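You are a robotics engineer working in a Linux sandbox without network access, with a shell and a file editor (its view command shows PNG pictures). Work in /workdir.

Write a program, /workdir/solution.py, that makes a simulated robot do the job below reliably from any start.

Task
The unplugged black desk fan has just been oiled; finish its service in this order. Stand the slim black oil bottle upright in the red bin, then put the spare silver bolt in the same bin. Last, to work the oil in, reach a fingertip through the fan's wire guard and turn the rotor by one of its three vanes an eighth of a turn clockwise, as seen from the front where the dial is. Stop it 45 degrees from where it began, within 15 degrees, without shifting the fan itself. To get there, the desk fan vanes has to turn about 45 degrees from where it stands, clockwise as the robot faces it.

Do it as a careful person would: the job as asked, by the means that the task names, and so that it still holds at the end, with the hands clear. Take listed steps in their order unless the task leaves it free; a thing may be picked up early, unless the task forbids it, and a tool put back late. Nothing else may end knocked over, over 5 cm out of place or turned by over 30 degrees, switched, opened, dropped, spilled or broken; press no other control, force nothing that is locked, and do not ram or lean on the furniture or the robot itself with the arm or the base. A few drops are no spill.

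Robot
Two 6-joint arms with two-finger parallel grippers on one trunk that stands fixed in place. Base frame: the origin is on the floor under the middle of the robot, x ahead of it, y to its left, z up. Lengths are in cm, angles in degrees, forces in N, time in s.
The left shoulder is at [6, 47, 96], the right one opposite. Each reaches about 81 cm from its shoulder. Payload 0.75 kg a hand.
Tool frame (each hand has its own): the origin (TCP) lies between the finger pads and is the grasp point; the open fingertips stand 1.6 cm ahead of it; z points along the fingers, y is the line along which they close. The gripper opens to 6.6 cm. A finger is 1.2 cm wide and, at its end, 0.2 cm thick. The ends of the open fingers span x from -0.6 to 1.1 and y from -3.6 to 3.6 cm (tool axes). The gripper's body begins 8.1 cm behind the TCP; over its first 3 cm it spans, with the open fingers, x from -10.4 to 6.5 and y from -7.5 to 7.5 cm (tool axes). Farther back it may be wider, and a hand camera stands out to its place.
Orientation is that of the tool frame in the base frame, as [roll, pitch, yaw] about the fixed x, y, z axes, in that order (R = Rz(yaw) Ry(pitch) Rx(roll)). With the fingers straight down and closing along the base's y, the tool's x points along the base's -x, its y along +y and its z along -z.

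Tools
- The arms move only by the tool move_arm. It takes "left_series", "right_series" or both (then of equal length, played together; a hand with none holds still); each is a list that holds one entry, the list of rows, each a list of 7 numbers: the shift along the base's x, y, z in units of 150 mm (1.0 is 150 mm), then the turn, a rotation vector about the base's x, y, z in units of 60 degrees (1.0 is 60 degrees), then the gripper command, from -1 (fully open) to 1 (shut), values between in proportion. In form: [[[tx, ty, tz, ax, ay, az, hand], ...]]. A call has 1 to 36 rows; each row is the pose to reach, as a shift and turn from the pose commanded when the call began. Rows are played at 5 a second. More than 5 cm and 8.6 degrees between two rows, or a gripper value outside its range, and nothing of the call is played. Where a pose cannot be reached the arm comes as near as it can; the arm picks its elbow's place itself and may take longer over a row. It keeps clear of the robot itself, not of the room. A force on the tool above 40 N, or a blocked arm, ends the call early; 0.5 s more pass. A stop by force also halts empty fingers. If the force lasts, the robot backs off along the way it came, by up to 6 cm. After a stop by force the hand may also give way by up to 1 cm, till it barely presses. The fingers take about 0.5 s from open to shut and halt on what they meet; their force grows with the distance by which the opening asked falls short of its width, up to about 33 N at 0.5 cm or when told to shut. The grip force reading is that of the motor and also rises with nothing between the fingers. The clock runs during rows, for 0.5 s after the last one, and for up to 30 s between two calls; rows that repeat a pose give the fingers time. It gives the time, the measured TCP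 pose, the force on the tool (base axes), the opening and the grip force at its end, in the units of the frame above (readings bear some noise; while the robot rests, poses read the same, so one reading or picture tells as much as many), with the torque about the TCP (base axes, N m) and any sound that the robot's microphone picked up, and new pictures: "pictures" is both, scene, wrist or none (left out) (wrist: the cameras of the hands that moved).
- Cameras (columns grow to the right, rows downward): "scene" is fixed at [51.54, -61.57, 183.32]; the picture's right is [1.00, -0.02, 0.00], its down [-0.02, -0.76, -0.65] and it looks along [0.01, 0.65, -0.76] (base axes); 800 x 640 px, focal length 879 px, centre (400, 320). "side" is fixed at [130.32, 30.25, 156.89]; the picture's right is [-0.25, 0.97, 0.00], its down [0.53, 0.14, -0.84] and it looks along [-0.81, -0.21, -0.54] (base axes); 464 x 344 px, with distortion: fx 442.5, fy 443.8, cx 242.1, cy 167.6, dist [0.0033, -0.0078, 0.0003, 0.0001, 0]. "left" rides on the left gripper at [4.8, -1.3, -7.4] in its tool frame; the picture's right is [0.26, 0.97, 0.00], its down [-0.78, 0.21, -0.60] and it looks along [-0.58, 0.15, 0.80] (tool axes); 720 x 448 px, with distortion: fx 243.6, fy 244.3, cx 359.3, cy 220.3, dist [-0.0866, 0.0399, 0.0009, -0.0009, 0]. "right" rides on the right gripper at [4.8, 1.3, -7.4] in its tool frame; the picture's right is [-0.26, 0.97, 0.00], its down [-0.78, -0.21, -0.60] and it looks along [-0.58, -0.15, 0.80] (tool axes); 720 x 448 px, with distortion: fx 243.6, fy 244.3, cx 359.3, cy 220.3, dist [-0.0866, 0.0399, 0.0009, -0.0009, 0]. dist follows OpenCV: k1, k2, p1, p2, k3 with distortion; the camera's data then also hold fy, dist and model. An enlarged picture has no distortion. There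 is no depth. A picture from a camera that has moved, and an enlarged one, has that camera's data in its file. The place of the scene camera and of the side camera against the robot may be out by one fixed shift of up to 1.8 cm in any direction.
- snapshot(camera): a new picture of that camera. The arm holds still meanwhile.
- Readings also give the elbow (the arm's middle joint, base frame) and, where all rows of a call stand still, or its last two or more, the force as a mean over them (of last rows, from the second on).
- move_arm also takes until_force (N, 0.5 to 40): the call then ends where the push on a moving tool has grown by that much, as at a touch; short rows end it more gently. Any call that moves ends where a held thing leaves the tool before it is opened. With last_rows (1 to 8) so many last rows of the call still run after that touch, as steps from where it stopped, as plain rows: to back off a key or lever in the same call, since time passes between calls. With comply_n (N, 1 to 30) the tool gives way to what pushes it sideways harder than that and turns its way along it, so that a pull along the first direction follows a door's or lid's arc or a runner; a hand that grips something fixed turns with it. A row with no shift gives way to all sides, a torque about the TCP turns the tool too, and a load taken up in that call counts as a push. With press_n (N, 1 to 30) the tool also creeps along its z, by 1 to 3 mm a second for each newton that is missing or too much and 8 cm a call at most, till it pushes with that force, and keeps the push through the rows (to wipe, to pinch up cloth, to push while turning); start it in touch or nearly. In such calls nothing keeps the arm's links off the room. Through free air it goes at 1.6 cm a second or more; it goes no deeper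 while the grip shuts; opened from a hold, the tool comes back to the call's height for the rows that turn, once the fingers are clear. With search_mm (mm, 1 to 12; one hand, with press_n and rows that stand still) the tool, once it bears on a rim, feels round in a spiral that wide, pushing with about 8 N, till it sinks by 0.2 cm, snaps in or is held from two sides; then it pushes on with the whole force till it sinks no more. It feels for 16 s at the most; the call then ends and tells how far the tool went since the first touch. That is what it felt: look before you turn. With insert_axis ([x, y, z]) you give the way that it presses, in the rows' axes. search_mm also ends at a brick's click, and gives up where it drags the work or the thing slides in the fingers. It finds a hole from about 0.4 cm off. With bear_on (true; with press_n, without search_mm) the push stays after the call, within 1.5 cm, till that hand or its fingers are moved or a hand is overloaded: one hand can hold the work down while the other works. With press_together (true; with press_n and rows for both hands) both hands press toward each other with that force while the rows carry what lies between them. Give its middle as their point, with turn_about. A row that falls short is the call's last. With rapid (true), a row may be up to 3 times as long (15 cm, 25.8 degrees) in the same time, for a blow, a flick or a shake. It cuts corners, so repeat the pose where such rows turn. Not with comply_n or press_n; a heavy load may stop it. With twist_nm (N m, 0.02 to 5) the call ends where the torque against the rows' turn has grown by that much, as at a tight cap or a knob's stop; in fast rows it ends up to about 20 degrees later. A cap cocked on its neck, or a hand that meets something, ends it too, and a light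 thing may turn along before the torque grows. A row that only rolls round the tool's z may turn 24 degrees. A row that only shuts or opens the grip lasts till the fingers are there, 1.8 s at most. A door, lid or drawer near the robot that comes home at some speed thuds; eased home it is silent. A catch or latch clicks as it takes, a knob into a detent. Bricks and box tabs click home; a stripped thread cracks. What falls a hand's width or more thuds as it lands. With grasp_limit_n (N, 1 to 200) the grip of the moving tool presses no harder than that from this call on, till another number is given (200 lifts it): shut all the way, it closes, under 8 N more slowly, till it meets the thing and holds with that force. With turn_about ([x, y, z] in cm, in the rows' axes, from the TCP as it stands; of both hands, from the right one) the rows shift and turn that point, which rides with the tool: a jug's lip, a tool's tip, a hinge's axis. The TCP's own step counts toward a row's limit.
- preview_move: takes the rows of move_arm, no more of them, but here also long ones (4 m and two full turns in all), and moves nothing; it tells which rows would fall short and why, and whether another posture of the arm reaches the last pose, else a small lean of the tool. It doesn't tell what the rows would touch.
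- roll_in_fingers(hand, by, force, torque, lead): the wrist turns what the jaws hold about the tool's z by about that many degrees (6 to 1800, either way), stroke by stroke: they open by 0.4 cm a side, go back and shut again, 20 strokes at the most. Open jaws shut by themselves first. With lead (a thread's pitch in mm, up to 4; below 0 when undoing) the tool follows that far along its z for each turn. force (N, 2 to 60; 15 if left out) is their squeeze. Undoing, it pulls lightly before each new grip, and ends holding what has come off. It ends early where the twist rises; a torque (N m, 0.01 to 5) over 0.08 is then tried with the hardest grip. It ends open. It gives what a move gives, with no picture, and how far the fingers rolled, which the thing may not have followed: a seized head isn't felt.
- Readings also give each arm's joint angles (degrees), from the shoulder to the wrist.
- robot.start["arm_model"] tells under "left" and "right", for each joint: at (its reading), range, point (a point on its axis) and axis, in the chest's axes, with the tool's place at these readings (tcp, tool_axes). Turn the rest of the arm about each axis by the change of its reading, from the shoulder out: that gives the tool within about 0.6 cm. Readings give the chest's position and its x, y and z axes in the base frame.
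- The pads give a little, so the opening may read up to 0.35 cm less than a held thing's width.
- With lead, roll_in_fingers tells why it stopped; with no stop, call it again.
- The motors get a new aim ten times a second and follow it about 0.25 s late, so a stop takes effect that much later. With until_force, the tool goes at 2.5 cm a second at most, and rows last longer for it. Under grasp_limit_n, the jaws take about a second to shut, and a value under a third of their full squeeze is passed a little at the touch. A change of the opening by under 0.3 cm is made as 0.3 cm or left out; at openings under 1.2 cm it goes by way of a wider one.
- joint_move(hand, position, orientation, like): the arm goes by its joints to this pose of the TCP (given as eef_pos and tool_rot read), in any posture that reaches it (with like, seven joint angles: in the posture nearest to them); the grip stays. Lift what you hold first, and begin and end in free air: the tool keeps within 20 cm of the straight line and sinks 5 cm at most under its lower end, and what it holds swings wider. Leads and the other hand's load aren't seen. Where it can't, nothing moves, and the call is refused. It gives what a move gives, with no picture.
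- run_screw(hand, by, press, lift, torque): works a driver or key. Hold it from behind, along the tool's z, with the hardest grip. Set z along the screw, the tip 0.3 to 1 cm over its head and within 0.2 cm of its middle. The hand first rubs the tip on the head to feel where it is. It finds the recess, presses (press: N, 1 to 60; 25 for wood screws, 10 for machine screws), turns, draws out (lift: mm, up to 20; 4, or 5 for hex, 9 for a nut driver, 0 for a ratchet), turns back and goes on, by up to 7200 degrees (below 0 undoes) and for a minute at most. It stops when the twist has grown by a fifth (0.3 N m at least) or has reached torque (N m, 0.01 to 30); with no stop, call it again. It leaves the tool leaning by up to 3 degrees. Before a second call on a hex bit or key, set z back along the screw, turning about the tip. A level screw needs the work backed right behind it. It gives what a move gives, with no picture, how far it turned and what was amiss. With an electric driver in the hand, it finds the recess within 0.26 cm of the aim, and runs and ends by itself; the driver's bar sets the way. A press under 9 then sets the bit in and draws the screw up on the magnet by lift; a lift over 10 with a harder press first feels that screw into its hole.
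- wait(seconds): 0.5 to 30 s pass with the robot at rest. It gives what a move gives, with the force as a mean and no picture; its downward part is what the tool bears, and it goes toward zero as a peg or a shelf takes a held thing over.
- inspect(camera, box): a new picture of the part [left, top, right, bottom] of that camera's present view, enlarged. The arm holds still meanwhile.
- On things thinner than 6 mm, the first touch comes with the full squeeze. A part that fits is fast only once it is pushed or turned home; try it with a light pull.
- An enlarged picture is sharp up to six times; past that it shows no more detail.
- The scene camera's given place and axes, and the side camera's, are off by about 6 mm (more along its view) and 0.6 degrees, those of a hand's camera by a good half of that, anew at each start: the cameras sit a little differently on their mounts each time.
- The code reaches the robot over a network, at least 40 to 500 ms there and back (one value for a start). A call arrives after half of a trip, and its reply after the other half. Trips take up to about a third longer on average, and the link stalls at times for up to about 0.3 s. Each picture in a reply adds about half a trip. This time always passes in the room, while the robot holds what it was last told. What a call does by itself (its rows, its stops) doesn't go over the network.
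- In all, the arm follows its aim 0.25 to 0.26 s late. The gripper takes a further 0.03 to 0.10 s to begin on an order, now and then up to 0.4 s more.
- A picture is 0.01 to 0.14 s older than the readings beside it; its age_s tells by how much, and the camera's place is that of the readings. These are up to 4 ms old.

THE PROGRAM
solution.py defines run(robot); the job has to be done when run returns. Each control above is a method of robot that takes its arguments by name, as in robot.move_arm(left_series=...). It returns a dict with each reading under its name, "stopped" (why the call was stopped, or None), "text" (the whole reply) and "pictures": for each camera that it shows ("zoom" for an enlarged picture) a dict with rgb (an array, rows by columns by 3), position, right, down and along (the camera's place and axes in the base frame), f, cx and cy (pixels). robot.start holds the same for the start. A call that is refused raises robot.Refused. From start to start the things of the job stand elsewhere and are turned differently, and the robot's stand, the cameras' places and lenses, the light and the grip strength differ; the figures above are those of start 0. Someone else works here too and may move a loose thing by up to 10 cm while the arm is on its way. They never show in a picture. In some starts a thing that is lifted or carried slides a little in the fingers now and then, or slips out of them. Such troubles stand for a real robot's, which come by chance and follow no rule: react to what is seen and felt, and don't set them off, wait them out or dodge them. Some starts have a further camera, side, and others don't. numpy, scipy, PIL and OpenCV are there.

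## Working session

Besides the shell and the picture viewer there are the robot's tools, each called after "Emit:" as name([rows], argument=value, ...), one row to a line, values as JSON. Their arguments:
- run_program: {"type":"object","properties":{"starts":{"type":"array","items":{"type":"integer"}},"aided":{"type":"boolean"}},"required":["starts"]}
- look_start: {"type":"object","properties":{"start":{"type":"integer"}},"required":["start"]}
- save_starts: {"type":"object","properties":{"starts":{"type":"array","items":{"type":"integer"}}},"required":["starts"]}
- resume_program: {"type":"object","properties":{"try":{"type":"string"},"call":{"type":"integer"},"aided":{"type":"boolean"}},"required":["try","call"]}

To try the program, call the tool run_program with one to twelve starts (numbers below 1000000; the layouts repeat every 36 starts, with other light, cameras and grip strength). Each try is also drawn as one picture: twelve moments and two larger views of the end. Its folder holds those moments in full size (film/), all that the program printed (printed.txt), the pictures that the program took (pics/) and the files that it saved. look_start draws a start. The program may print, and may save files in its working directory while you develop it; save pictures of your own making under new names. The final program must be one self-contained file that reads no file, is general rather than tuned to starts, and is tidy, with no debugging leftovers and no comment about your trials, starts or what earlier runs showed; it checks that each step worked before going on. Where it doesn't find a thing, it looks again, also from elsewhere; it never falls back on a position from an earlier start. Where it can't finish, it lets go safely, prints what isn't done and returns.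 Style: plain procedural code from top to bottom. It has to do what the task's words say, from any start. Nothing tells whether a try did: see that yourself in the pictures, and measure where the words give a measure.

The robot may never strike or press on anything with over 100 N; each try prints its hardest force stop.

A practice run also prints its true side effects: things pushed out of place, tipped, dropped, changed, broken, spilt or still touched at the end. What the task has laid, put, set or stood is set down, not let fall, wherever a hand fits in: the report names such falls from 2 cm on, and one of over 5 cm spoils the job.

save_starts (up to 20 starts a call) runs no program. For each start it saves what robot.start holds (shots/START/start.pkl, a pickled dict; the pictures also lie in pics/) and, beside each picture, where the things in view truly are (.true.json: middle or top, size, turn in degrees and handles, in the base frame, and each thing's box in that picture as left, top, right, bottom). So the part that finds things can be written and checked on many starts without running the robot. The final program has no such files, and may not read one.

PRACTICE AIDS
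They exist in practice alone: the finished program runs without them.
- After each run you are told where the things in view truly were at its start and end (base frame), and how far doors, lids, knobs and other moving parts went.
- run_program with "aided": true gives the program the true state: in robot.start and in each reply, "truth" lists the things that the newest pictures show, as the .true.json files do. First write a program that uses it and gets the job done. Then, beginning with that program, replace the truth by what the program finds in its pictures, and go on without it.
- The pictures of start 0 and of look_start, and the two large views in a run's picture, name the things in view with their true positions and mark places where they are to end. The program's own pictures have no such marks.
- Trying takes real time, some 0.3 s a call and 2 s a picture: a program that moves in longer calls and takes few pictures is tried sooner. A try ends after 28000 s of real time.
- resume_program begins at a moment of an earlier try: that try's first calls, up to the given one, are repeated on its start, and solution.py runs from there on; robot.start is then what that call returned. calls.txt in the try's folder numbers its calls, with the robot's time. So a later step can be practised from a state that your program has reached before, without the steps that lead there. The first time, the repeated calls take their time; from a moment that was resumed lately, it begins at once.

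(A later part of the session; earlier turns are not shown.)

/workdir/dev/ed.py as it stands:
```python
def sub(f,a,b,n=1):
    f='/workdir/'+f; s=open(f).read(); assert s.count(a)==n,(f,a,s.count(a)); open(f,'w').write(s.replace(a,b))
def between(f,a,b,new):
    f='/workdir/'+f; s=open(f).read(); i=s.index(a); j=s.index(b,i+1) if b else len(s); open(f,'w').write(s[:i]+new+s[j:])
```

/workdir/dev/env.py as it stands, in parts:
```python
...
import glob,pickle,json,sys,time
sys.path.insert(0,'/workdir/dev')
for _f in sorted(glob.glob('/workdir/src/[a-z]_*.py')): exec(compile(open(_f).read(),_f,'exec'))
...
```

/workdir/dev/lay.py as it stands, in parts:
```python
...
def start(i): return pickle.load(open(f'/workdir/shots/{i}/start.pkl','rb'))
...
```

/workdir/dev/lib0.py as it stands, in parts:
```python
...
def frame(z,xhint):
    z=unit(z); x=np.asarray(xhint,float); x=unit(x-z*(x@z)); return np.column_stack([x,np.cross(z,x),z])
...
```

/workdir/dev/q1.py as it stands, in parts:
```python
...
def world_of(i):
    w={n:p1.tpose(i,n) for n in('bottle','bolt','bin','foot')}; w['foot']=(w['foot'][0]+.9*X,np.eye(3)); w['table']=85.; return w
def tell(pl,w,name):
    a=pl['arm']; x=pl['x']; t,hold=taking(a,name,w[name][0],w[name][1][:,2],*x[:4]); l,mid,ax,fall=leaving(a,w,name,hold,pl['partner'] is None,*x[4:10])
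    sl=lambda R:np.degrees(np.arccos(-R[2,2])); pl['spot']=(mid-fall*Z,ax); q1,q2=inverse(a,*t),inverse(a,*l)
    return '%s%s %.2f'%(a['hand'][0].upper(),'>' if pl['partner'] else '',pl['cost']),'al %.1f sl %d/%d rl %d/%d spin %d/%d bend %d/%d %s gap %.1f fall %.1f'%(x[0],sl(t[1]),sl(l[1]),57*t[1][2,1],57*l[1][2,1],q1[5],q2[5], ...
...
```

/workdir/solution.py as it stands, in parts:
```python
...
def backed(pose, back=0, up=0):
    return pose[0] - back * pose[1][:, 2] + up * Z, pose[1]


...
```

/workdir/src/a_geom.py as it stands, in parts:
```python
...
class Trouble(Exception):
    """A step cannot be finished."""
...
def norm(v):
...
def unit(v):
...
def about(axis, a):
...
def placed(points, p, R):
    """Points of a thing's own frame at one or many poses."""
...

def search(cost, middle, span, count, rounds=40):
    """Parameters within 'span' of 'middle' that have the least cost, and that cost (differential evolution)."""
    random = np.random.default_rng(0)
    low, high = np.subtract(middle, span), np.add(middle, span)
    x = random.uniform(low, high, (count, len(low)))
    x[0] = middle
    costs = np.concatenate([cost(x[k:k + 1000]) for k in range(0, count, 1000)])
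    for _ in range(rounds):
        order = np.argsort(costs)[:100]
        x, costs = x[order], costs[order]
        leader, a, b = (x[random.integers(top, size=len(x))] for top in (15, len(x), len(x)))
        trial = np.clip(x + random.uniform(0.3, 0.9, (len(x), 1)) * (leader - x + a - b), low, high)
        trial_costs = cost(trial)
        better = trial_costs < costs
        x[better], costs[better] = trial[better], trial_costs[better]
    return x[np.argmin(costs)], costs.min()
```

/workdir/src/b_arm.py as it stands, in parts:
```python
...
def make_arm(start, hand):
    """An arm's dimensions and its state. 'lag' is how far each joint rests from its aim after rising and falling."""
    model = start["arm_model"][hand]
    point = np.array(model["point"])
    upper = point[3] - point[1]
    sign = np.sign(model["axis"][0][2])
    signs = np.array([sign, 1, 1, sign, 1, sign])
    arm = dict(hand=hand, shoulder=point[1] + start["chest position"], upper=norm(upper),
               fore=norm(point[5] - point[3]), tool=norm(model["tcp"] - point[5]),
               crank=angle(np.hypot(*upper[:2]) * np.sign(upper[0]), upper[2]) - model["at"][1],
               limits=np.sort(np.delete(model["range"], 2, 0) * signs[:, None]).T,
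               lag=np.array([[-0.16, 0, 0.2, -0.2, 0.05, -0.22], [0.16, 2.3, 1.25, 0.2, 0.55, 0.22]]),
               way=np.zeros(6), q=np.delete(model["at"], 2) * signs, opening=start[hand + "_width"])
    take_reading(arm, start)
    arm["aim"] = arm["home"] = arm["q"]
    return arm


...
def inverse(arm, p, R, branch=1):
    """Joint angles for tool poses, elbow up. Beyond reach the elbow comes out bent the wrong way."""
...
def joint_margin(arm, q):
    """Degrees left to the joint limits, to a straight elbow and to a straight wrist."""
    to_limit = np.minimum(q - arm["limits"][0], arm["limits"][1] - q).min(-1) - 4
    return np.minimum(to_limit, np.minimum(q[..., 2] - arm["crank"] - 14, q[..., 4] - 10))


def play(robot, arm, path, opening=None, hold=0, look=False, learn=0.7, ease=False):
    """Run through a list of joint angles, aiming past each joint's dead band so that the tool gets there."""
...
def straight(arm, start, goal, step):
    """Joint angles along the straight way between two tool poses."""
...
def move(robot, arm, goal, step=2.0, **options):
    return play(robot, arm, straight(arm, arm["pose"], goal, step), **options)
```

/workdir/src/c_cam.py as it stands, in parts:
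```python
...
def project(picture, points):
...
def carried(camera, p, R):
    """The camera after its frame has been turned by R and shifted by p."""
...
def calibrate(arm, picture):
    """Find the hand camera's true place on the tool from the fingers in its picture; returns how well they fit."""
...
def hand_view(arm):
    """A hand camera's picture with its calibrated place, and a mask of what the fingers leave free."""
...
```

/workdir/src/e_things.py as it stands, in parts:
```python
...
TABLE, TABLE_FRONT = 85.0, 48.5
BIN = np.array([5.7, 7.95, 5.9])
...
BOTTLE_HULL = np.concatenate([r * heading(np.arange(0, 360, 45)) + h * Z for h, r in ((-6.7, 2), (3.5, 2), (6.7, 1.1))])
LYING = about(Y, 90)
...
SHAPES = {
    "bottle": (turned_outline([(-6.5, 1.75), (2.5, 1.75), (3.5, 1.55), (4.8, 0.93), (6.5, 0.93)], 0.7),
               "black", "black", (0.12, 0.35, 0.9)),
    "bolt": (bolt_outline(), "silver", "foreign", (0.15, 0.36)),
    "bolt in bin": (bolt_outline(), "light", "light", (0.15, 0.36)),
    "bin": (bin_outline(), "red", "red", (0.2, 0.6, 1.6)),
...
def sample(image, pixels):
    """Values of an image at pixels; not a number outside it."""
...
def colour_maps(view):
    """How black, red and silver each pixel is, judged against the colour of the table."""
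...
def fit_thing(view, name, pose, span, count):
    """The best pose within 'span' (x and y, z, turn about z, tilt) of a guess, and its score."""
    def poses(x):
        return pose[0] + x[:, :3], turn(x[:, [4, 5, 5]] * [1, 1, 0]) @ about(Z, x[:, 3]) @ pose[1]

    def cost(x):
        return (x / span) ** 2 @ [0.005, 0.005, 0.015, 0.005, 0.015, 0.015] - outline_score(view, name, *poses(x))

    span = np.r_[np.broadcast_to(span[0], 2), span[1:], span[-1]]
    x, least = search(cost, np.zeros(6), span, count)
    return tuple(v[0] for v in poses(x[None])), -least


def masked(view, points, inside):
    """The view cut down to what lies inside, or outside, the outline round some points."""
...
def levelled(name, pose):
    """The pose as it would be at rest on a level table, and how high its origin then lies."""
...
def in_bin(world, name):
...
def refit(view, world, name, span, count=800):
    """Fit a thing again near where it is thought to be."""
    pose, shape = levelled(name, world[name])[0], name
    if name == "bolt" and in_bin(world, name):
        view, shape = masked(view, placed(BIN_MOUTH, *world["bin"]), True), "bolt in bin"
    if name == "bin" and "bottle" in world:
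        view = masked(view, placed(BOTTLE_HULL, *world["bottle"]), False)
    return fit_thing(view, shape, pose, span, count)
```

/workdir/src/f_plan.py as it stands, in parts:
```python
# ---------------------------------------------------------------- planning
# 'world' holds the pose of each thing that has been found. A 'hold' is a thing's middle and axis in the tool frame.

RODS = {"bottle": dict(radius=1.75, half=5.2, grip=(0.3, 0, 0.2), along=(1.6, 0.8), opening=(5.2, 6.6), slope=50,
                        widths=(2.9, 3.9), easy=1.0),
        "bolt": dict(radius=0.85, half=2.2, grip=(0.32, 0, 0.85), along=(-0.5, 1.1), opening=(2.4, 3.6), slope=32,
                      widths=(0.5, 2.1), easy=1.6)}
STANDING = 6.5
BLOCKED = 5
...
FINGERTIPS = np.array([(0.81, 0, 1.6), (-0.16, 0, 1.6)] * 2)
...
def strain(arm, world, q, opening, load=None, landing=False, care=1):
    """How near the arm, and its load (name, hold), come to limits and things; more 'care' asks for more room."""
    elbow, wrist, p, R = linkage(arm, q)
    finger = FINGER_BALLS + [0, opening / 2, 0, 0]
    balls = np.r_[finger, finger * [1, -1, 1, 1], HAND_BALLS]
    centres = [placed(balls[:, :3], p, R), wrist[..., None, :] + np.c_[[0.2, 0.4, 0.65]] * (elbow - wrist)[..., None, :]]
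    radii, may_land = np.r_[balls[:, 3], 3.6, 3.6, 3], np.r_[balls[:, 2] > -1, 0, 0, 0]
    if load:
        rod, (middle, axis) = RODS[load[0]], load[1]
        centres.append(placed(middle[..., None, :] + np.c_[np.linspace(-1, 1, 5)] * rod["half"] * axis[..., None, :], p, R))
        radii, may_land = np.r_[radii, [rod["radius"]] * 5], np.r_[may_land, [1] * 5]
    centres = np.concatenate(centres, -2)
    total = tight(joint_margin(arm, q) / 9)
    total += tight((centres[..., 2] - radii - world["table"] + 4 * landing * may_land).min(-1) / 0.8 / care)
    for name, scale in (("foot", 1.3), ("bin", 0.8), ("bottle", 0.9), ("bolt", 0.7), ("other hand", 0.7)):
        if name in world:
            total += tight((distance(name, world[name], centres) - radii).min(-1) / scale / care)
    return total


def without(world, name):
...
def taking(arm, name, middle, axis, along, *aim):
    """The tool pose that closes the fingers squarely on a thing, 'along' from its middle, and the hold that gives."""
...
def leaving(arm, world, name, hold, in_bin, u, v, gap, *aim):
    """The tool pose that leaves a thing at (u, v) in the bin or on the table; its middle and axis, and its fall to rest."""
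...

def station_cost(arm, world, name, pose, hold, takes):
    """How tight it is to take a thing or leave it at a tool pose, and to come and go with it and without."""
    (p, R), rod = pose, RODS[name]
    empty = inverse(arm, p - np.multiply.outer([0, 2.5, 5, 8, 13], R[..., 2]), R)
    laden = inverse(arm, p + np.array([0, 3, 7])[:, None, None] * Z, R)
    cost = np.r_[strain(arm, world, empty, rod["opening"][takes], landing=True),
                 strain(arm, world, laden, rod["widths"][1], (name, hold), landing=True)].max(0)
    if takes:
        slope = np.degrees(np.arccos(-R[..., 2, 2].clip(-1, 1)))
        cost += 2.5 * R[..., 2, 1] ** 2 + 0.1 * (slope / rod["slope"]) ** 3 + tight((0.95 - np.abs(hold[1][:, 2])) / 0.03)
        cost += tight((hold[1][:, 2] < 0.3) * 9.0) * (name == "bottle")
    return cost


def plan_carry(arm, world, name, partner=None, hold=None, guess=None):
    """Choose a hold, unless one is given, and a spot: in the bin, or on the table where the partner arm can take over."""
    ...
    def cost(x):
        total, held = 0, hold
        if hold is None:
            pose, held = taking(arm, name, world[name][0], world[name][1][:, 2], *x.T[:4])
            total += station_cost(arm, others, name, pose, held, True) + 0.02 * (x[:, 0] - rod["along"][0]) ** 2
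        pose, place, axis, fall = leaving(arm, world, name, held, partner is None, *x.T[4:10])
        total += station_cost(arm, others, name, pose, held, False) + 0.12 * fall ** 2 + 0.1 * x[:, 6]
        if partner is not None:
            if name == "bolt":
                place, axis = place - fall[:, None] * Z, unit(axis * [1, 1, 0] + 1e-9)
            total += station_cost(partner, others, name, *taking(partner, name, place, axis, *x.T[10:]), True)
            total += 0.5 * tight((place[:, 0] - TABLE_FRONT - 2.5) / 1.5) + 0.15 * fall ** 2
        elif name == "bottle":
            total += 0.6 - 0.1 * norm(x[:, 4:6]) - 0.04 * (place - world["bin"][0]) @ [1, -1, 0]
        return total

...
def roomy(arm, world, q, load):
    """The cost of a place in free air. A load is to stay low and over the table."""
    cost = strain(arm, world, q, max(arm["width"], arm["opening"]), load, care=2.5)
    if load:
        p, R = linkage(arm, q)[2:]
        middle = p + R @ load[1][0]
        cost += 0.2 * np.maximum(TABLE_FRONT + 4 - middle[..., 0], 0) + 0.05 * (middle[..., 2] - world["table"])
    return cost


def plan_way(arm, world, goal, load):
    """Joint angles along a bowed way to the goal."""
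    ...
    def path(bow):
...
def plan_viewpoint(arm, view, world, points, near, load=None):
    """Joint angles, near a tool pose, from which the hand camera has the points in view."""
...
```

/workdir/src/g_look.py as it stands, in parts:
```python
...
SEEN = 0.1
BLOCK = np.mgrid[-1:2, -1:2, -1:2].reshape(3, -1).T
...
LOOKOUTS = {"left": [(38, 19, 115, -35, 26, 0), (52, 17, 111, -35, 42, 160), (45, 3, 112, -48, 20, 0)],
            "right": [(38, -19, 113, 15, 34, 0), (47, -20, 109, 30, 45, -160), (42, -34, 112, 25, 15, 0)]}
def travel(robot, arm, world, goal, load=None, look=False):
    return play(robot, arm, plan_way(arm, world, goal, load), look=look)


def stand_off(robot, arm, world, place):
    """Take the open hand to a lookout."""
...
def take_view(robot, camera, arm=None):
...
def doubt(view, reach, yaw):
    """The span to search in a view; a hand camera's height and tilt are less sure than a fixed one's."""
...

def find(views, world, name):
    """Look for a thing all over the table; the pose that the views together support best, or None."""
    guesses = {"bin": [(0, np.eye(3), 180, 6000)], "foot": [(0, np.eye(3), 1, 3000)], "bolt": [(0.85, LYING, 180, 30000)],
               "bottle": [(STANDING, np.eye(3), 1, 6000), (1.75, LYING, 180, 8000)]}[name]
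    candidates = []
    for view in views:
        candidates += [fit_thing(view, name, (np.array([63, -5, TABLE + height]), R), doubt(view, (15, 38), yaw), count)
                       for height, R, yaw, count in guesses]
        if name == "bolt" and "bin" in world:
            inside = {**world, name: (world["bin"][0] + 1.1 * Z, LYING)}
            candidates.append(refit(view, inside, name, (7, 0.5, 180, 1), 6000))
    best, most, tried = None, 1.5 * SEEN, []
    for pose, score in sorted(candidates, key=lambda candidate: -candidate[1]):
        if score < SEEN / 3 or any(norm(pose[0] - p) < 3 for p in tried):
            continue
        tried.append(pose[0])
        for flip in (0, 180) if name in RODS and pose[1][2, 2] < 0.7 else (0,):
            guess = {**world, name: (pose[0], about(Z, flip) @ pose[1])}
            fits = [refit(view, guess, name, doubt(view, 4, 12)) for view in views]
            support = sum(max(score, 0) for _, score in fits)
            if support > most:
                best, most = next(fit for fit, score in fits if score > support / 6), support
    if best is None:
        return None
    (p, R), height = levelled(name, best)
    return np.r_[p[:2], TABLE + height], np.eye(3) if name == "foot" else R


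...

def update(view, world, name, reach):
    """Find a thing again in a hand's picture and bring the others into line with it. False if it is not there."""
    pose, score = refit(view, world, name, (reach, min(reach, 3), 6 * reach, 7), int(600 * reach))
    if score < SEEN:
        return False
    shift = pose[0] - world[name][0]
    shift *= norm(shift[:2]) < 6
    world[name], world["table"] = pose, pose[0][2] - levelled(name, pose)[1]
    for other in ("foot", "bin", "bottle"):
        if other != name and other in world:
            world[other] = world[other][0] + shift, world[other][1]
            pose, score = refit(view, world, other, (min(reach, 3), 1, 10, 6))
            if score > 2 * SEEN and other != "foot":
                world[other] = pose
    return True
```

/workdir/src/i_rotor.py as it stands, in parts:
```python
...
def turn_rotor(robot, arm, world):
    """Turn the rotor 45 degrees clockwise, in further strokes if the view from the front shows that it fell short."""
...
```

```bash
cd /workdir && cat > /tmp/e1.py <<'EOF'
import sys; sys.path.insert(0,'/workdir/dev')
from ed import *
# --- search with a sieve
between('src/a_geom.py','def search(','    x[0] = middle','''def search(cost, middle, span, count, rounds=40, promise=None):
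    """Parameters within 'span' of 'middle' that have the least cost, and that cost (differential evolution).
    With a quick measure of 'promise', it begins from the best of ten times as many guesses."""
    random = np.random.default_rng(0)
    low, high = np.subtract(middle, span), np.add(middle, span)
    x = random.uniform(low, high, (10 * count if promise else count, len(low)))
    if promise:
        x = x[np.argsort(-np.concatenate([promise(x[k:k + 10000]) for k in range(0, len(x), 10000)]))[:count]]
''')
sub('src/a_geom.py','''def search(''','''def raised(pose, up):
    return pose[0] + np.multiply.outer(up, Z + 0 * pose[0]), pose[1]


def search(''')
sub('src/b_arm.py','arm["crank"] - 14','arm["crank"] - 26')
sub('src/b_arm.py','''    return play(robot, arm, straight(arm, arm["pose"], goal, step), **options)''','''    """Go straight to a tool pose. Friction alone can cause a stop by force, so the move is taken up once more."""
    return any(play(robot, arm, straight(arm, arm["pose"], goal, step), **options) for _ in range(2))''')
sub('src/b_arm.py','arm["aim"] = arm["home"] = arm["q"]','arm["aim"] = arm["q"]')
# --- things
sub('src/e_things.py','''    span = np.r_[np.broadcast_to(span[0], 2), span[1:], span[-1]]
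    x, least = search(cost, np.zeros(6), span, count)
''','''    def shine(x):
        core = project(view, placed(np.outer([-2, 0, 2], Z), *poses(x)) + 0.3 * Z)
        return np.nan_to_num(sample(colour_maps(view)[SHAPES[name][1]], core)).sum(1)

    span = np.r_[np.broadcast_to(span[0], 2), span[1:], span[-1]]
    x, least = search(cost, np.zeros(6), span, count, promise=shine if "bolt" in name else None)
''')
sub('src/e_things.py','''    if name == "bin" and "bottle" in world:''','''    if shape in ("bin", "bolt in bin") and "bottle" in world:''')
sub('src/e_things.py','''    return fit_thing(view, shape, pose, span, count)
''','''    return fit_thing(view, shape, pose, span, count)


''')
# --- planning
between('src/f_plan.py','RODS = {','STANDING =','''RODS = {"bottle": dict(radius=1.75, half=5.2, grip=(0.3, 0, 0.2), along=(1.2, 0.6), opening=(5.2, 6.6), slope=50,
                       widths=(2.7, 3.9), rise=0, looks=(11, 6.5, 3), easy=1.0),
        "bolt": dict(radius=0.85, half=2.2, grip=(0.32, 0, 0.85), along=(-0.3, 0.9), opening=(2.4, 3.4), slope=24,
                     widths=(0.5, 2.1), rise=3, looks=(10, 5), easy=1.6)}
ABOVE, HOVER = 8.5, 2.5
''')
sub('src/f_plan.py','''def station_cost(''','''def backed(name, pose, far):
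    """A tool pose on the way to or from a thing: along the fingers for the bottle, steeply for the bolt."""
    return pose[0] + np.multiply.outer(far, unit(RODS[name]["rise"] * Z - pose[1][..., 2])), pose[1]


def station_cost(''')
between('src/f_plan.py','    (p, R), rod = pose, RODS[name]','    cost = np.r_[strain','''    R, rod = pose[1], RODS[name]
    empty = inverse(arm, *backed(name, pose, [0, 2.5, 5, 8, 12]))
    laden = inverse(arm, *raised(pose, [0, HOVER, 5.5, ABOVE]))
''')
sub('src/f_plan.py','''            total += 0.6 - 0.1 * norm(x[:, 4:6]) - 0.04 * (place - world["bin"][0]) @ [1, -1, 0]
''','''            entry = inverse(arm, *raised(leaving(arm, world, name, held, True, *0 * x.T[4:7], *x.T[7:10])[0], [HOVER, ABOVE]))
            total += 0.5 * strain(arm, others, entry, rod["widths"][1], (name, held)).max(0)
            total += 0.5 - 0.1 * norm(x[:, 4:6]) - 0.04 * (place - world["bin"][0]) @ [1, -1, 0]
''')
# --- looking
sub('src/g_look.py','''    return play(robot, arm, plan_way(arm, world, goal, load), look=look)''','''    return any(play(robot, arm, plan_way(arm, world, goal, load), look=look) for _ in range(3))''')
between('src/g_look.py','def find(','    for pose, score in sorted','''def find(views, world, name, last=None):
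    """Look for a thing all over the table; the pose that the views together support best, or None."""
    guesses = {"bin": [(0, np.eye(3), 180, 6000)], "foot": [(0, np.eye(3), 1, 3000)], "bolt": [(0.85, LYING, 180, 20000)],
               "bottle": [(STANDING, np.eye(3), 1, 6000), (1.75, LYING, 180, 8000)]}[name]
    candidates = []
    for view in views:
        candidates += [fit_thing(view, name, (np.array([62, -5, TABLE + height]), R), doubt(view, (16, 38), yaw), count)
                       for height, R, yaw, count in guesses]
        if last is not None:
            candidates.append(refit(view, {**world, name: on_table(name, last)}, name, doubt(view, 5, 20)))
        if name == "bolt" and "bin" in world:
            inside = {**world, name: (world["bin"][0] + 1.1 * Z, LYING)}
            candidates.append(refit(view, inside, name, (7, 0.5, 180, 1), 4000))
    best, most, tried = None, (2.5 if len(views) > 1 else 1.5) * SEEN, []
''')
between('src/g_look.py','    if best is None:\n        return None','def update(','''    return best and on_table(name, best)


def survey(robot, arms, world):
    """Find the things anew with all cameras. While one is missing, look from other places as well."""
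    views = []
    for k in range(3):
        for hand, arm in arms.items():
            stand_off(robot, arm, world, LOOKOUTS[hand][k])
        views += [take_view(robot, camera, arms.get(camera)) for camera in ("scene", "side", "left", "right")
                  if camera in robot.start["pictures"] and (k == 0 or camera in arms)]
        found = {"table": TABLE}
        for name in ("bin", "foot", "bottle", "bolt"):
            pose = find(views, found, name, world.get(name))
            if pose is not None:
                found[name] = pose
            if pose is not None and name == "bin":
                fits = [refit(view, found, name, doubt(view, 4, 12)) for view in views]
                views = [carried(view, (pose[0] - fit[0]) * (score > 0.35), np.eye(3)) for view, (fit, score) in zip(views, fits)]
        world.update(found)
        if len(found) == 5:
            break
    for hand, arm in arms.items():
        stand_off(robot, arm, world, LOOKOUTS[hand][0])
    for name in set(world) - set(found):
        del world[name]


''')
sub('src/g_look.py','''def find(views''','''def on_table(name, pose):
    (p, R), height = levelled(name, pose)
    return np.r_[p[:2], TABLE + height], np.eye(3) if name == "foot" else R


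def find(views''')
EOF
python3 /tmp/e1.py
cat > src/h_carry.py <<'EOF'
# ---------------------------------------------------------------- bottle and bolt

def holding(arm, name):
    low, high = RODS[name]["widths"]
    return low < arm["width"] < high


def touch_down(robot, arm, pose, high, low):
    """Creep down from one height over a pose to another. Returns the height at which the hand is held up, or None."""
    heights, stops = [arm["pose"][0][2] - pose[0][2]], 0
    for aim in np.linspace(high, low, int((high - low) / 0.4) + 2)[1:]:
        stops += not play(robot, arm, [inverse(arm, *raised(pose, aim))], learn=0)
        heights.append(arm["pose"][0][2] - pose[0][2])
        if stops > 1 or (heights[-1] > aim + 1 and heights[-3:][0] - heights[-1] < 0.25):
            play(robot, arm, [arm["q"]], learn=0, ease=True)
            return heights[-1]
    return None


def let_go(robot, arm, name):
    """Open a little and draw back."""
    play(robot, arm, [arm["q"]], opening=max(arm["opening"], RODS[name]["opening"][0]), hold=3, learn=0)
    pose = arm["pose"]
    move(robot, arm, backed(name, pose, 4), step=0.7, learn=0)
    move(robot, arm, backed(name, pose, 12), step=1.5)


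def held_pose(arm, hold):
    p, R = arm["pose"]
    side = unit(np.cross(Y, hold[1]))
    return p + R @ hold[0], R @ np.column_stack([side, np.cross(hold[1], side), hold[1]])


def hold_of(arm, pose):
    """The hold on a thing at a pose, once the fingers have centred it."""
    p, R = arm["pose"]
    return R.T @ (pose[0] - p) * [1, 0, 1], unit(R.T @ pose[1][:, 2] * [1, 0, 1])


def held_view(arm, load):
    """The laden hand's picture. A bottle is measured in it, for it may have slid in the fingers, and then left out."""
    view = hand_view(arm)
    if load["name"] == "bolt":
        return view
    pose, score = fit_thing(view, "bottle", held_pose(arm, load["hold"]), (1.2, 1.5, 8, 12), 1000)
    if score > 1.5 * SEEN:
        load["hold"] = hold_of(arm, pose)
    return masked(view, placed(BOTTLE_HULL, *held_pose(arm, load["hold"])), False)


def beside(arms, arm, world):
    """The world as one arm has to mind it."""
    return {**world, "other hand": next(other["pose"] for other in arms.values() if other is not arm)}


def choose_plan(arms, world, name, failed):
    """The best way to the bin: straight there if that is easy, else by way of a spot where the other arm takes over."""
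    def burden(plan):
        return plan["cost"] + failed.count(plan["arm"]["hand"])

    plans = [plan_carry(arm, beside(arms, arm, world), name) for arm in arms.values()]
    for arm, partner in (("right", "left"), ("left", "left"), ("left", "right")):
        if min(map(burden, plans)) > (RODS[name]["easy"] if arm == "right" else BLOCKED):
            plans.append(plan_carry(arms[arm], world, name, arms[partner]))
    return min((plan for plan in plans if plan["cost"] < BLOCKED), key=burden, default=None)


def straddle_bolt(robot, arm, world, grip_pose):
    """Set the fingertips on the table on both sides of the bolt. The touch tells how far it was from the camera."""
    eye = hand_view(arm)["position"]
    for _ in range(3):
        move(robot, arm, raised(grip_pose(), HOVER), step=0.7)
        if touch_down(robot, arm, grip_pose(), HOVER, -3.5) is None:
            return False
        world["table"] = placed(FINGERTIPS + np.c_[[1, 1, -1, -1]] * Y * arm["width"] / 2, *arm["pose"])[:, 2].min()
        ray = world["bolt"][0] - eye
        world["bolt"] = eye + ray * (world["table"] + RODS["bolt"]["radius"] - eye[2]) / ray[2], world["bolt"][1]
        if norm((grip_pose()[0] - arm["pose"][0])[:2]) < 0.7:
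            return True
        move(robot, arm, raised(arm["pose"], HOVER), step=0.7, learn=0)
    return False


def pick_up(robot, plan, world, name):
    """Close in on a thing look by look, grip it and lift it. Returns the load, or None."""
    arm, (far, *nearer) = plan["arm"], RODS[name]["looks"]

    def grip_pose():
        return taking(arm, name, world[name][0], world[name][1][:, 2], *plan["x"][:4])[0]

    points = world[name][0] + BLOCK * [5, 5, 2 + 4 * abs(world[name][1][2, 2])]
    goal = plan_viewpoint(arm, hand_view(arm), world, points, backed(name, grip_pose(), 15))
    if not (travel(robot, arm, world, goal, look=True) and update(hand_view(arm), world, name, 11)):
        return None
    plan.update(plan_carry(arm, world, name, plan["partner"], guess=plan["x"]))
    if plan["cost"] > BLOCKED:
        plan.update(plan_carry(arm, world, name, plan["partner"]))
    if plan["cost"] > BLOCKED or not travel(robot, arm, world, inverse(arm, *backed(name, grip_pose(), far)), look=True):
        return None
    if not update(hand_view(arm), world, name, 3):
        return None
    ready = all(move(robot, arm, backed(name, grip_pose(), far), step=1.2, opening=RODS[name]["opening"][1], look=True)
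                and update(hand_view(arm), world, name, 1.5) for far in nearer)
    if ready and (straddle_bolt(robot, arm, world, grip_pose) if name == "bolt" else move(robot, arm, grip_pose(), step=0.7)):
        load = dict(name=name, hold=hold_of(arm, world[name]))
        play(robot, arm, [arm["q"]], opening=0, hold=3, learn=0)
        if holding(arm, name):
            move(robot, arm, raised(arm["pose"], 3), step=0.7, learn=0, look=True)
        if holding(arm, name):
            return load
    let_go(robot, arm, name)
    return None


def sight_bin(robot, arm, world, load, near):
    """Find the bin with the laden hand's camera; where it has been moved out of view, the scene camera shows the way."""
    for _ in range(3):
        points = placed(BLOCK * BIN * [1, 1, 0.5] + 3 * Z, *world["bin"])
        goal = plan_viewpoint(arm, held_view(arm, load), world, points, near(), load)
        if not (travel(robot, arm, world, goal, load, look=True) and holding(arm, load["name"])):
            return False
        if update(held_view(arm, load), world, "bin", 11):
            return True
        world["bin"] = find([take_view(robot, "scene")], {}, "bin") or world["bin"]
    return False


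def enter_bin(robot, arm, world, load, spot_pose):
    """Go down till the load hovers over its spot, looking on the way. The bottle goes in at the middle of the bin."""
    share, hover = (0, HOVER) if load["name"] == "bottle" else (1, 4)
    if not (travel(robot, arm, world, inverse(arm, *raised(spot_pose(share), ABOVE)), load, look=True)
            and holding(arm, load["name"]) and update(held_view(arm, load), world, "bin", 3)):
        return False
    move(robot, arm, raised(spot_pose(share), ABOVE), step=0.8)
    if touch_down(robot, arm, spot_pose(share), ABOVE, hover) is not None:
        return False
    take_view(robot, arm["hand"], arm)
    update(held_view(arm, load), world, "bin", 1.5)
    return move(robot, arm, raised(spot_pose(), hover), step=0.6, learn=0)


def put_down(robot, plan, world, load):
    """Carry the load to its spot and set it down. If the bin will not take it, it goes on the table."""
    arm, name = plan["arm"], load["name"]
    del world[name]

    def spot_pose(share=1):
        return leaving(arm, world, name, load["hold"], plan["partner"] is None, *share * plan["x"][4:6], *plan["x"][6:10])[0]

    for partner in [plan["partner"]] * 2 + [arm]:
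        if partner is None and not sight_bin(robot, arm, world, load, lambda: raised(spot_pose(), ABOVE)):
            continue
        fresh = plan_carry(arm, world, name, partner, load["hold"])
        if not holding(arm, name) or fresh["cost"] > BLOCKED and partner is not arm:
            continue
        plan.update(fresh)
        if partner is None:
            ready = enter_bin(robot, arm, world, load, spot_pose)
        else:
            ready = travel(robot, arm, world, inverse(arm, *raised(spot_pose(), 4)), load, look=True)
        if ready and holding(arm, name):
            height = touch_down(robot, arm, spot_pose(), arm["pose"][0][2] - spot_pose()[0][2], -4.5 - plan["x"][6])
            if height is None or height < 3 or partner is not None:
                break
        if partner is not arm:
            move(robot, arm, raised(arm["pose"], max(spot_pose()[0][2] + ABOVE - arm["pose"][0][2], 0)), step=0.8, learn=0, look=True)
    else:
        if holding(arm, name):
            touch_down(robot, arm, arm["pose"], 0, -15)
    if holding(arm, name):
        world[name] = held_pose(arm, load["hold"])
        let_go(robot, arm, name)


def is_put_away(world, name):
    return "bin" in world and in_bin(world, name) and (name == "bolt" or world[name][1][2, 2] > 0.9)


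def fill_bin(robot, arms, world):
    """Bring first the bottle, then the bolt into the bin, and see after each carry how the things stand."""
    failed = []
    for _ in range(10):
        survey(robot, arms, world)
        name = "bolt" if is_put_away(world, "bottle") else "bottle"
        if is_put_away(world, name):
            return
        for needed, words in (("bin", "red bin"), ("foot", "fan"), (name, name)):
            if needed not in world:
                raise Trouble("no camera shows the " + words)
        plan = choose_plan(arms, world, name, failed)
        if plan is None:
            raise Trouble("neither arm has room to bring the %s to the bin" % name)
        seen = beside(arms, plan["arm"], world)
        load = pick_up(robot, plan, seen, name)
        if load is None:
            failed.append(plan["arm"]["hand"])
        else:
            failed.clear()
            put_down(robot, plan, seen, load)
        world.update(without(seen, "other hand"))
    raise Trouble("the %s does not stay in the bin" % name)


EOF
cat > /tmp/e2.py <<'EOF'
import sys; sys.path.insert(0,'/workdir/dev')
from ed import *
sub('src/f_plan.py','''rod, (middle, axis) = RODS[load[0]], load[1]''','''rod, (middle, axis) = RODS[load["name"]], load["hold"]''')
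sub('src/f_plan.py','''rod["widths"][1], (name, hold), landing''','''rod["widths"][1], dict(name=name, hold=hold), landing''')
sub('src/f_plan.py','''rod["widths"][1], (name, held))''','''rod["widths"][1], dict(name=name, hold=held))''')
sub('src/f_plan.py','''R @ load[1][0]''','''R @ load["hold"][0]''')
sub('src/f_plan.py','''and its load (name, hold), come''','''and its load, come''')
sub('src/f_plan.py','''A 'hold' is a thing's middle and axis in the tool frame.''','''A 'hold' is a thing's middle and axis in the tool frame,
# and a 'load' is the name of a held thing with its hold.''')
EOF
python3 /tmp/e2.py
cat > src/z_run.py <<'EOF'
def run(robot):
    arms = {hand: make_arm(robot.start, hand) for hand in ("left", "right")}
    for hand, arm in arms.items():
        calibrate(arm, robot.start["pictures"][hand])
    world = {"table": TABLE}
    try:
        fill_bin(robot, arms, world)
        turned = turn_rotor(robot, arms["right"], beside(arms, arms["right"], world))
        print("Done: bottle and bolt are in the bin, and the rotor has turned by %.0f degrees." % turned)
    except (Trouble, robot.Refused) as trouble:
        steps = ["the %s into the bin" % name for name in RODS if not is_put_away(world, name)] + ["the rotor's turn"]
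        print("Not done: %s; %s." % (", ".join(steps), trouble))
EOF
(time python3 dev/q1.py 0 1 2 3 4 5 6 7 8 9 > /tmp/qa.txt) 2>&1 | grep real & python3 dev/q1.py 10 11 12 13 14 15 16 17 18 19 > /tmp/qb.txt; wait; cat /tmp/qa.txt /tmp/qb.txt
```

```text
real	2m46.262s
0 bottle L 0.52 al 1.7 sl 58/58 rl 0/0 spin 109/-107 bend 51/48 [2.  4.2] gap 0.0 fall 0.0
0 bolt R> 1.43 al -1.2 sl 23/39 rl 20/-36 spin 96/-88 bend 49/45 [53.3  3. ] gap 0.0 fall 0.4 L 2.80
0 bolt L 1.10 al -0.9 sl 30/28 rl 0/12 spin -7/38 bend 53/42 [ 1.5 -1.4] gap 0.4 fall 0.6
1 bottle L 0.54 al 1.7 sl 61/61 rl 0/0 spin 112/-83 bend 47/66 [-2.1 -4.5] gap 0.0 fall 0.0 R 1.60
1 bolt R> 1.30 al 0.3 sl 10/30 rl -2/-28 spin -19/-129 bend 64/51 [52.  -3.5] gap 0.0 fall 0.3
1 bolt L 1.25 al -1.2 sl 34/21 rl 0/-19 spin 144/-82 bend 43/51 [-2.1  2.9] gap 0.0 fall 1.4 R 3.54
2 bottle L 0.89 al 1.6 sl 68/68 rl 0/0 spin 83/109 bend 44/67 [0.1 4.4] gap 0.0 fall 0.0
2 bolt R> 0.95 al -1.2 sl 12/39 rl -2/36 spin -133/86 bend 59/47 [53.1  2.6] gap 0.0 fall 0.5
2 bolt L 1.13 al 0.5 sl 30/23 rl 1/12 spin 9/9 bend 51/48 [ 0.8 -1.3] gap 0.0 fall 0.4
3 bottle L 0.95 al 1.8 sl 73/73 rl 0/0 spin -96/120 bend 40/71 [-0.7 -4.7] gap 0.0 fall 0.0 R 4.45
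3 bolt R> 1.17 al 0.5 sl 6/29 rl -1/-28 spin -46/-124 bend 66/50 [52.2 -3.2] gap 0.0 fall 0.3
3 bolt L 1.26 al -1.2 sl 34/24 rl 0/-21 spin 145/-80 bend 44/51 [-1.9  2. ] gap 0.0 fall 1.6
4 bottle L 0.98 al 1.8 sl 73/73 rl 0/0 spin -96/113 bend 41/60 [-0.7 -4.7] gap 0.0 fall 0.0 R 4.94
4 bolt R> 1.85 al -0.7 sl 22/32 rl -17/29 spin -65/76 bend 44/50 [52.4 -1. ] gap 0.0 fall 0.3
4 bolt L 1.32 al -1.2 sl 31/30 rl 1/1 spin 149/18 bend 46/50 [1.4 2.8] gap 0.0 fall 2.0
5 bottle R 0.65 al 1.5 sl 71/71 rl 0/0 spin -118/-90 bend 73/43 [-2.3 -4.5] gap 0.0 fall 0.0 L 1.09
5 bolt R> 1.58 al -0.4 sl 9/23 rl 0/22 spin 52/88 bend 74/57 [51.9 -7.5] gap 0.0 fall 0.2
5 bolt L 1.90 al -1.2 sl 42/34 rl 3/-27 spin -21/-120 bend 40/47 [ 2.  -0.9] gap 0.0 fall 1.8
6 bottle R> 0.69 al 0.9 sl 48/48 rl 0/0 spin 76/-45 bend 66/55 [54.  -0.7] gap 0.0 fall 0.0
6 bottle L 0.33 al 1.3 sl 52/52 rl 0/0 spin -52/-75 bend 54/58 [-2.2  4.4] gap 0.0 fall 0.0
6 bolt R> 1.09 al -1.2 sl 22/36 rl 0/33 spin 24/93 bend 70/48 [53.1  1.3] gap 0.0 fall 0.4
6 bolt L 1.09 al -1.2 sl 29/24 rl -1/-1 spin 153/12 bend 48/51 [ 1.6 -2.9] gap 0.0 fall 1.8
7 bottle R 0.73 al 1.8 sl 72/72 rl 0/0 spin 131/113 bend 93/61 [ 2.3 -4.5] gap 0.0 fall 0.0 L 1.40
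7 bolt R> 1.91 al 0.6 sl 20/25 rl 4/20 spin 70/82 bend 67/57 [51.5 -6.5] gap 0.0 fall 0.3
7 bolt L 2.11 al 0.6 sl 44/19 rl 0/0 spin -46/12 bend 40/46 [-1.8  2.1] gap 0.4 fall 1.4
8 bottle L 0.55 al 1.7 sl 58/58 rl 0/0 spin -76/-66 bend 53/48 [2.1 4.3] gap 0.0 fall 0.0 R 0.88
8 bolt R> 1.21 al -0.2 sl 5/27 rl 0/-26 spin -26/-99 bend 68/54 [51.8 -3.9] gap 0.0 fall 0.2
8 bolt L 1.74 al -1.2 sl 36/35 rl 0/3 spin -10/151 bend 46/44 [ 0.6 -2.5] gap 0.0 fall 2.2
9 bottle R> 0.53 al 1.0 sl 44/44 rl 0/0 spin -89/-6 bend 75/55 [53.8 -1.2] gap 0.0 fall 0.0
9 bottle L 0.32 al 1.5 sl 53/53 rl 0/0 spin -60/88 bend 54/68 [ 2.2 -4.4] gap 0.0 fall 0.0
9 bolt R> 1.56 al -0.1 sl 18/32 rl 16/-30 spin 112/-98 bend 49/48 [52.6 -0.8] gap 0.0 fall 0.2
9 bolt L 1.07 al 0.6 sl 33/14 rl 0/1 spin -17/3 bend 47/49 [0.1 3.1] gap 0.0 fall 0.8
10 bottle R> 0.56 al 1.1 sl 52/52 rl 0/0 spin 73/60 bend 60/55 [53.9 -0.1] gap 0.0 fall 0.0 L 1.15
10 bottle L 0.61 al 1.7 sl 55/55 rl 0/0 spin -108/108 bend 56/57 [-1.9  4.2] gap 0.0 fall 0.0
10 bolt R> 0.96 al 0.5 sl 12/38 rl -6/35 spin -76/95 bend 65/45 [53.3  2.4] gap 0.0 fall 0.4
10 bolt L 6.96 al 0.6 sl 31/35 rl 0/-32 spin -6/-14 bend 52/53 [3.7 5.1] gap 0.0 fall 0.8
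11 bottle L 0.86 al 1.8 sl 73/73 rl 0/0 spin -97/-115 bend 42/62 [-0.7  4.6] gap 0.0 fall 0.0
11 bolt R> 1.46 al -1.2 sl 25/41 rl 15/-37 spin 115/-82 bend 46/46 [53.2  3.6] gap 0.0 fall 0.6
11 bolt L 1.37 al -1.2 sl 28/30 rl -5/-1 spin 157/-2 bend 53/48 [ 1.5 -2.9] gap 0.0 fall 2.0
12 bottle L 0.31 al 1.6 sl 50/50 rl 0/0 spin -43/-60 bend 53/53 [-2.2  4.4] gap 0.0 fall 0.0
12 bolt R> 0.90 al 0.6 sl 13/39 rl 0/36 spin 22/96 bend 81/45 [53.4  3.1] gap 0.0 fall 0.4
12 bolt L 1.01 al 0.6 sl 30/25 rl 0/-11 spin -8/-6 bend 51/45 [-1.  -1.4] gap 0.1 fall 0.4
13 bottle L 0.76 al 1.8 sl 62/62 rl 0/0 spin -75/-84 bend 49/55 [ 1.9 -4.1] gap 0.0 fall 0.0 R 1.11
13 bolt R> 1.64 al -1.0 sl 19/30 rl -12/27 spin -74/85 bend 52/60 [51.5 -4.3] gap 0.0 fall 0.3
13 bolt L 1.99 al -1.2 sl 35/34 rl 0/11 spin 149/35 bend 44/45 [-3.1 -2.2] gap 0.0 fall 2.1
14 bottle L 0.81 al 1.8 sl 59/59 rl 0/0 spin -92/-102 bend 59/54 [ 1.8 -4.2] gap 0.0 fall 0.0
14 bolt R> 1.00 al 0.2 sl 17/38 rl 4/-35 spin 122/-81 bend 59/46 [53.2  2. ] gap 0.0 fall 0.5
14 bolt L 7.06 al 0.6 sl 31/36 rl 0/-31 spin -11/-9 bend 51/48 [-3.7 -5. ] gap 0.3 fall 0.8
15 bottle L 0.75 al 1.5 sl 71/71 rl 0/0 spin -94/-112 bend 44/65 [2.1 4.4] gap 0.0 fall 0.0
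15 bolt R> 0.94 al 0.4 sl 12/38 rl 2/-35 spin 113/-92 bend 62/47 [53.1  2.4] gap 0.0 fall 0.4
15 bolt L 1.19 al 0.6 sl 30/33 rl -1/-19 spin -15/-123 bend 51/46 [-2.4 -2.9] gap 0.0 fall 1.8
16 bottle L 0.46 al 1.6 sl 56/56 rl 0/0 spin -59/-69 bend 51/49 [ 2.2 -4.4] gap 0.0 fall 0.0
16 bolt R> 1.03 al 0.5 sl 10/40 rl -9/35 spin -83/80 bend 62/48 [53.   2.6] gap 0.0 fall 0.4
16 bolt L 1.51 al -0.5 sl 33/39 rl 4/-10 spin -14/19 bend 54/43 [1.8 1.7] gap 0.9 fall 1.1
17 bottle R> 0.59 al 1.1 sl 48/48 rl 0/0 spin 70/-52 bend 62/56 [53.9 -1.7] gap 0.0 fall 0.0 L 1.38 R 1.48
17 bottle L 0.36 al 1.6 sl 53/53 rl 0/0 spin -55/-58 bend 52/50 [-2.2 -4.4] gap 0.0 fall 0.0 R 1.45
17 bolt R> 1.41 al -0.7 sl 9/25 rl 1/24 spin 45/104 bend 75/53 [52.3 -5.5] gap 0.0 fall 0.2
17 bolt L 1.57 al -1.2 sl 38/27 rl 6/23 spin 0/132 bend 41/50 [-2.1  2.5] gap 0.0 fall 1.6
18 bottle L 0.21 al 1.6 sl 47/47 rl 0/0 spin 39/67 bend 56/59 [-2.2 -4.5] gap 0.0 fall 0.0
18 bolt R> 1.30 al 0.6 sl 33/40 rl 0/-35 spin 16/-100 bend 53/46 [53.   3.2] gap 0.0 fall 0.6
18 bolt L 0.75 al -1.2 sl 26/15 rl -2/-12 spin -149/-48 bend 51/58 [-0.9  2.9] gap 0.0 fall 1.3
19 bottle R> 0.56 al 1.1 sl 47/47 rl 0/0 spin 70/37 bend 64/55 [54. -1.] gap 0.0 fall 0.0 R 4.65
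19 bottle L 0.30 al 1.5 sl 51/51 rl 0/0 spin -47/75 bend 53/60 [-2.2 -4.5] gap 0.0 fall 0.0 R 4.67
19 bolt R> 1.10 al -0.3 sl 5/29 rl -5/-28 spin -92/-85 bend 65/50 [52.9 -2.8] gap 0.0 fall 0.2
19 bolt L 1.11 al -1.2 sl 35/11 rl 3/6 spin 3/24 bend 44/53 [0.7 1.5] gap 0.0 fall 1.0
```

```bash
cd /workdir && cat > dev/q2.py <<'EOF'
from q1 import *
s=lay.start(0); L,Rr=make_arm(s,'left'),make_arm(s,'right')
for i in map(int,sys.argv[1:]):
    w=world_of(i); out=[]
    for u,v in((2.1,4.3),(2.1,-4.3),(-2.1,4.3),(-2.1,-4.3)):
        off=w['bin'][1]@[u,v,0]; w['bottle']=(w['bin'][0]+off+6.8*Z,np.eye(3))
        w['bolt']=(np.array([52.5,w['bin'][0][1]-(13 if w['bin'][0][0]<64 else 9),85.85]),about(Z,-45)@LYING)
        pl=plan_carry(L,w,'bolt'); t=tell(pl,w,'bolt')
        out.append('%s %.2f f%s'%(off[:2].round(0),pl['cost'],t[1].split('fall')[1]))
    print(i,w['bin'][0][:2],' | '.join(out))
EOF
python3 dev/q2.py 0 10 14 16 11 > /tmp/qa.txt & python3 dev/q2.py 4 8 13 15 5 > /tmp/qb.txt; wait; cat /tmp/qa.txt /tmp/qb.txt
```

```text
0 [66.  20.6] [5. 0.] 0.76 f 1.5 | [-3. -4.] 1.34 f 1.9 | [3. 4.] 0.80 f 1.7 | [-5. -0.] 6.70 f 0.5
10 [65.7 13.1] [-5.  1.] 7.05 f 0.2 | [4. 3.] 1.08 f 1.9 | [-4. -3.] 1.83 f 2.3 | [ 5. -1.] 1.20 f 1.8
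14 [66.  9.] [ 4. -2.] 1.75 f 2.4 | [-4. -2.] 2.84 f 2.3 | [4. 2.] 1.65 f 2.2 | [-4.  2.] 7.31 f 0.5
16 [65.1 16.6] [4. 3.] 1.14 f 1.9 | [-0. -5.] 1.16 f 1.8 | [0. 5.] 1.28 f 1.8 | [-4. -3.] 1.29 f 1.8
11 [65.9 18.8] [-3. -4.] 1.12 f 1.8 | [-1.  5.] 1.23 f 1.8 | [ 1. -5.] 1.03 f 1.8 | [3. 4.] 1.07 f 2.0
4 [60.6 10.3] [-5. -0.] 1.84 f 2.2 | [3. 4.] 1.43 f 1.9 | [-3. -4.] 1.87 f 2.4 | [5. 0.] 1.43 f 2.1
8 [60.5  5.1] [-2. -4.] 2.08 f 2.2 | [-2.  4.] 7.71 f 0.8 | [ 2. -4.] 2.11 f 2.3 | [2. 4.] 2.74 f 2.4
13 [61.1  4.6] [ 5. -1.] 2.29 f 2.3 | [-4. -3.] 2.90 f 2.8 | [4. 3.] 2.23 f 2.2 | [-5.  1.] 7.87 f 0.8
15 [63.1 14.7] [-2. -4.] 1.10 f 1.8 | [-2.  4.] 1.70 f 2.2 | [ 2. -4.] 1.05 f 1.7 | [2. 4.] 1.30 f 2.1
5 [57.9  5.6] [-3.  3.] 7.97 f 0.2 | [5. 1.] 2.00 f 0.9 | [-5. -1.] 7.83 f 0.6 | [ 3. -3.] 2.08 f 2.2
```

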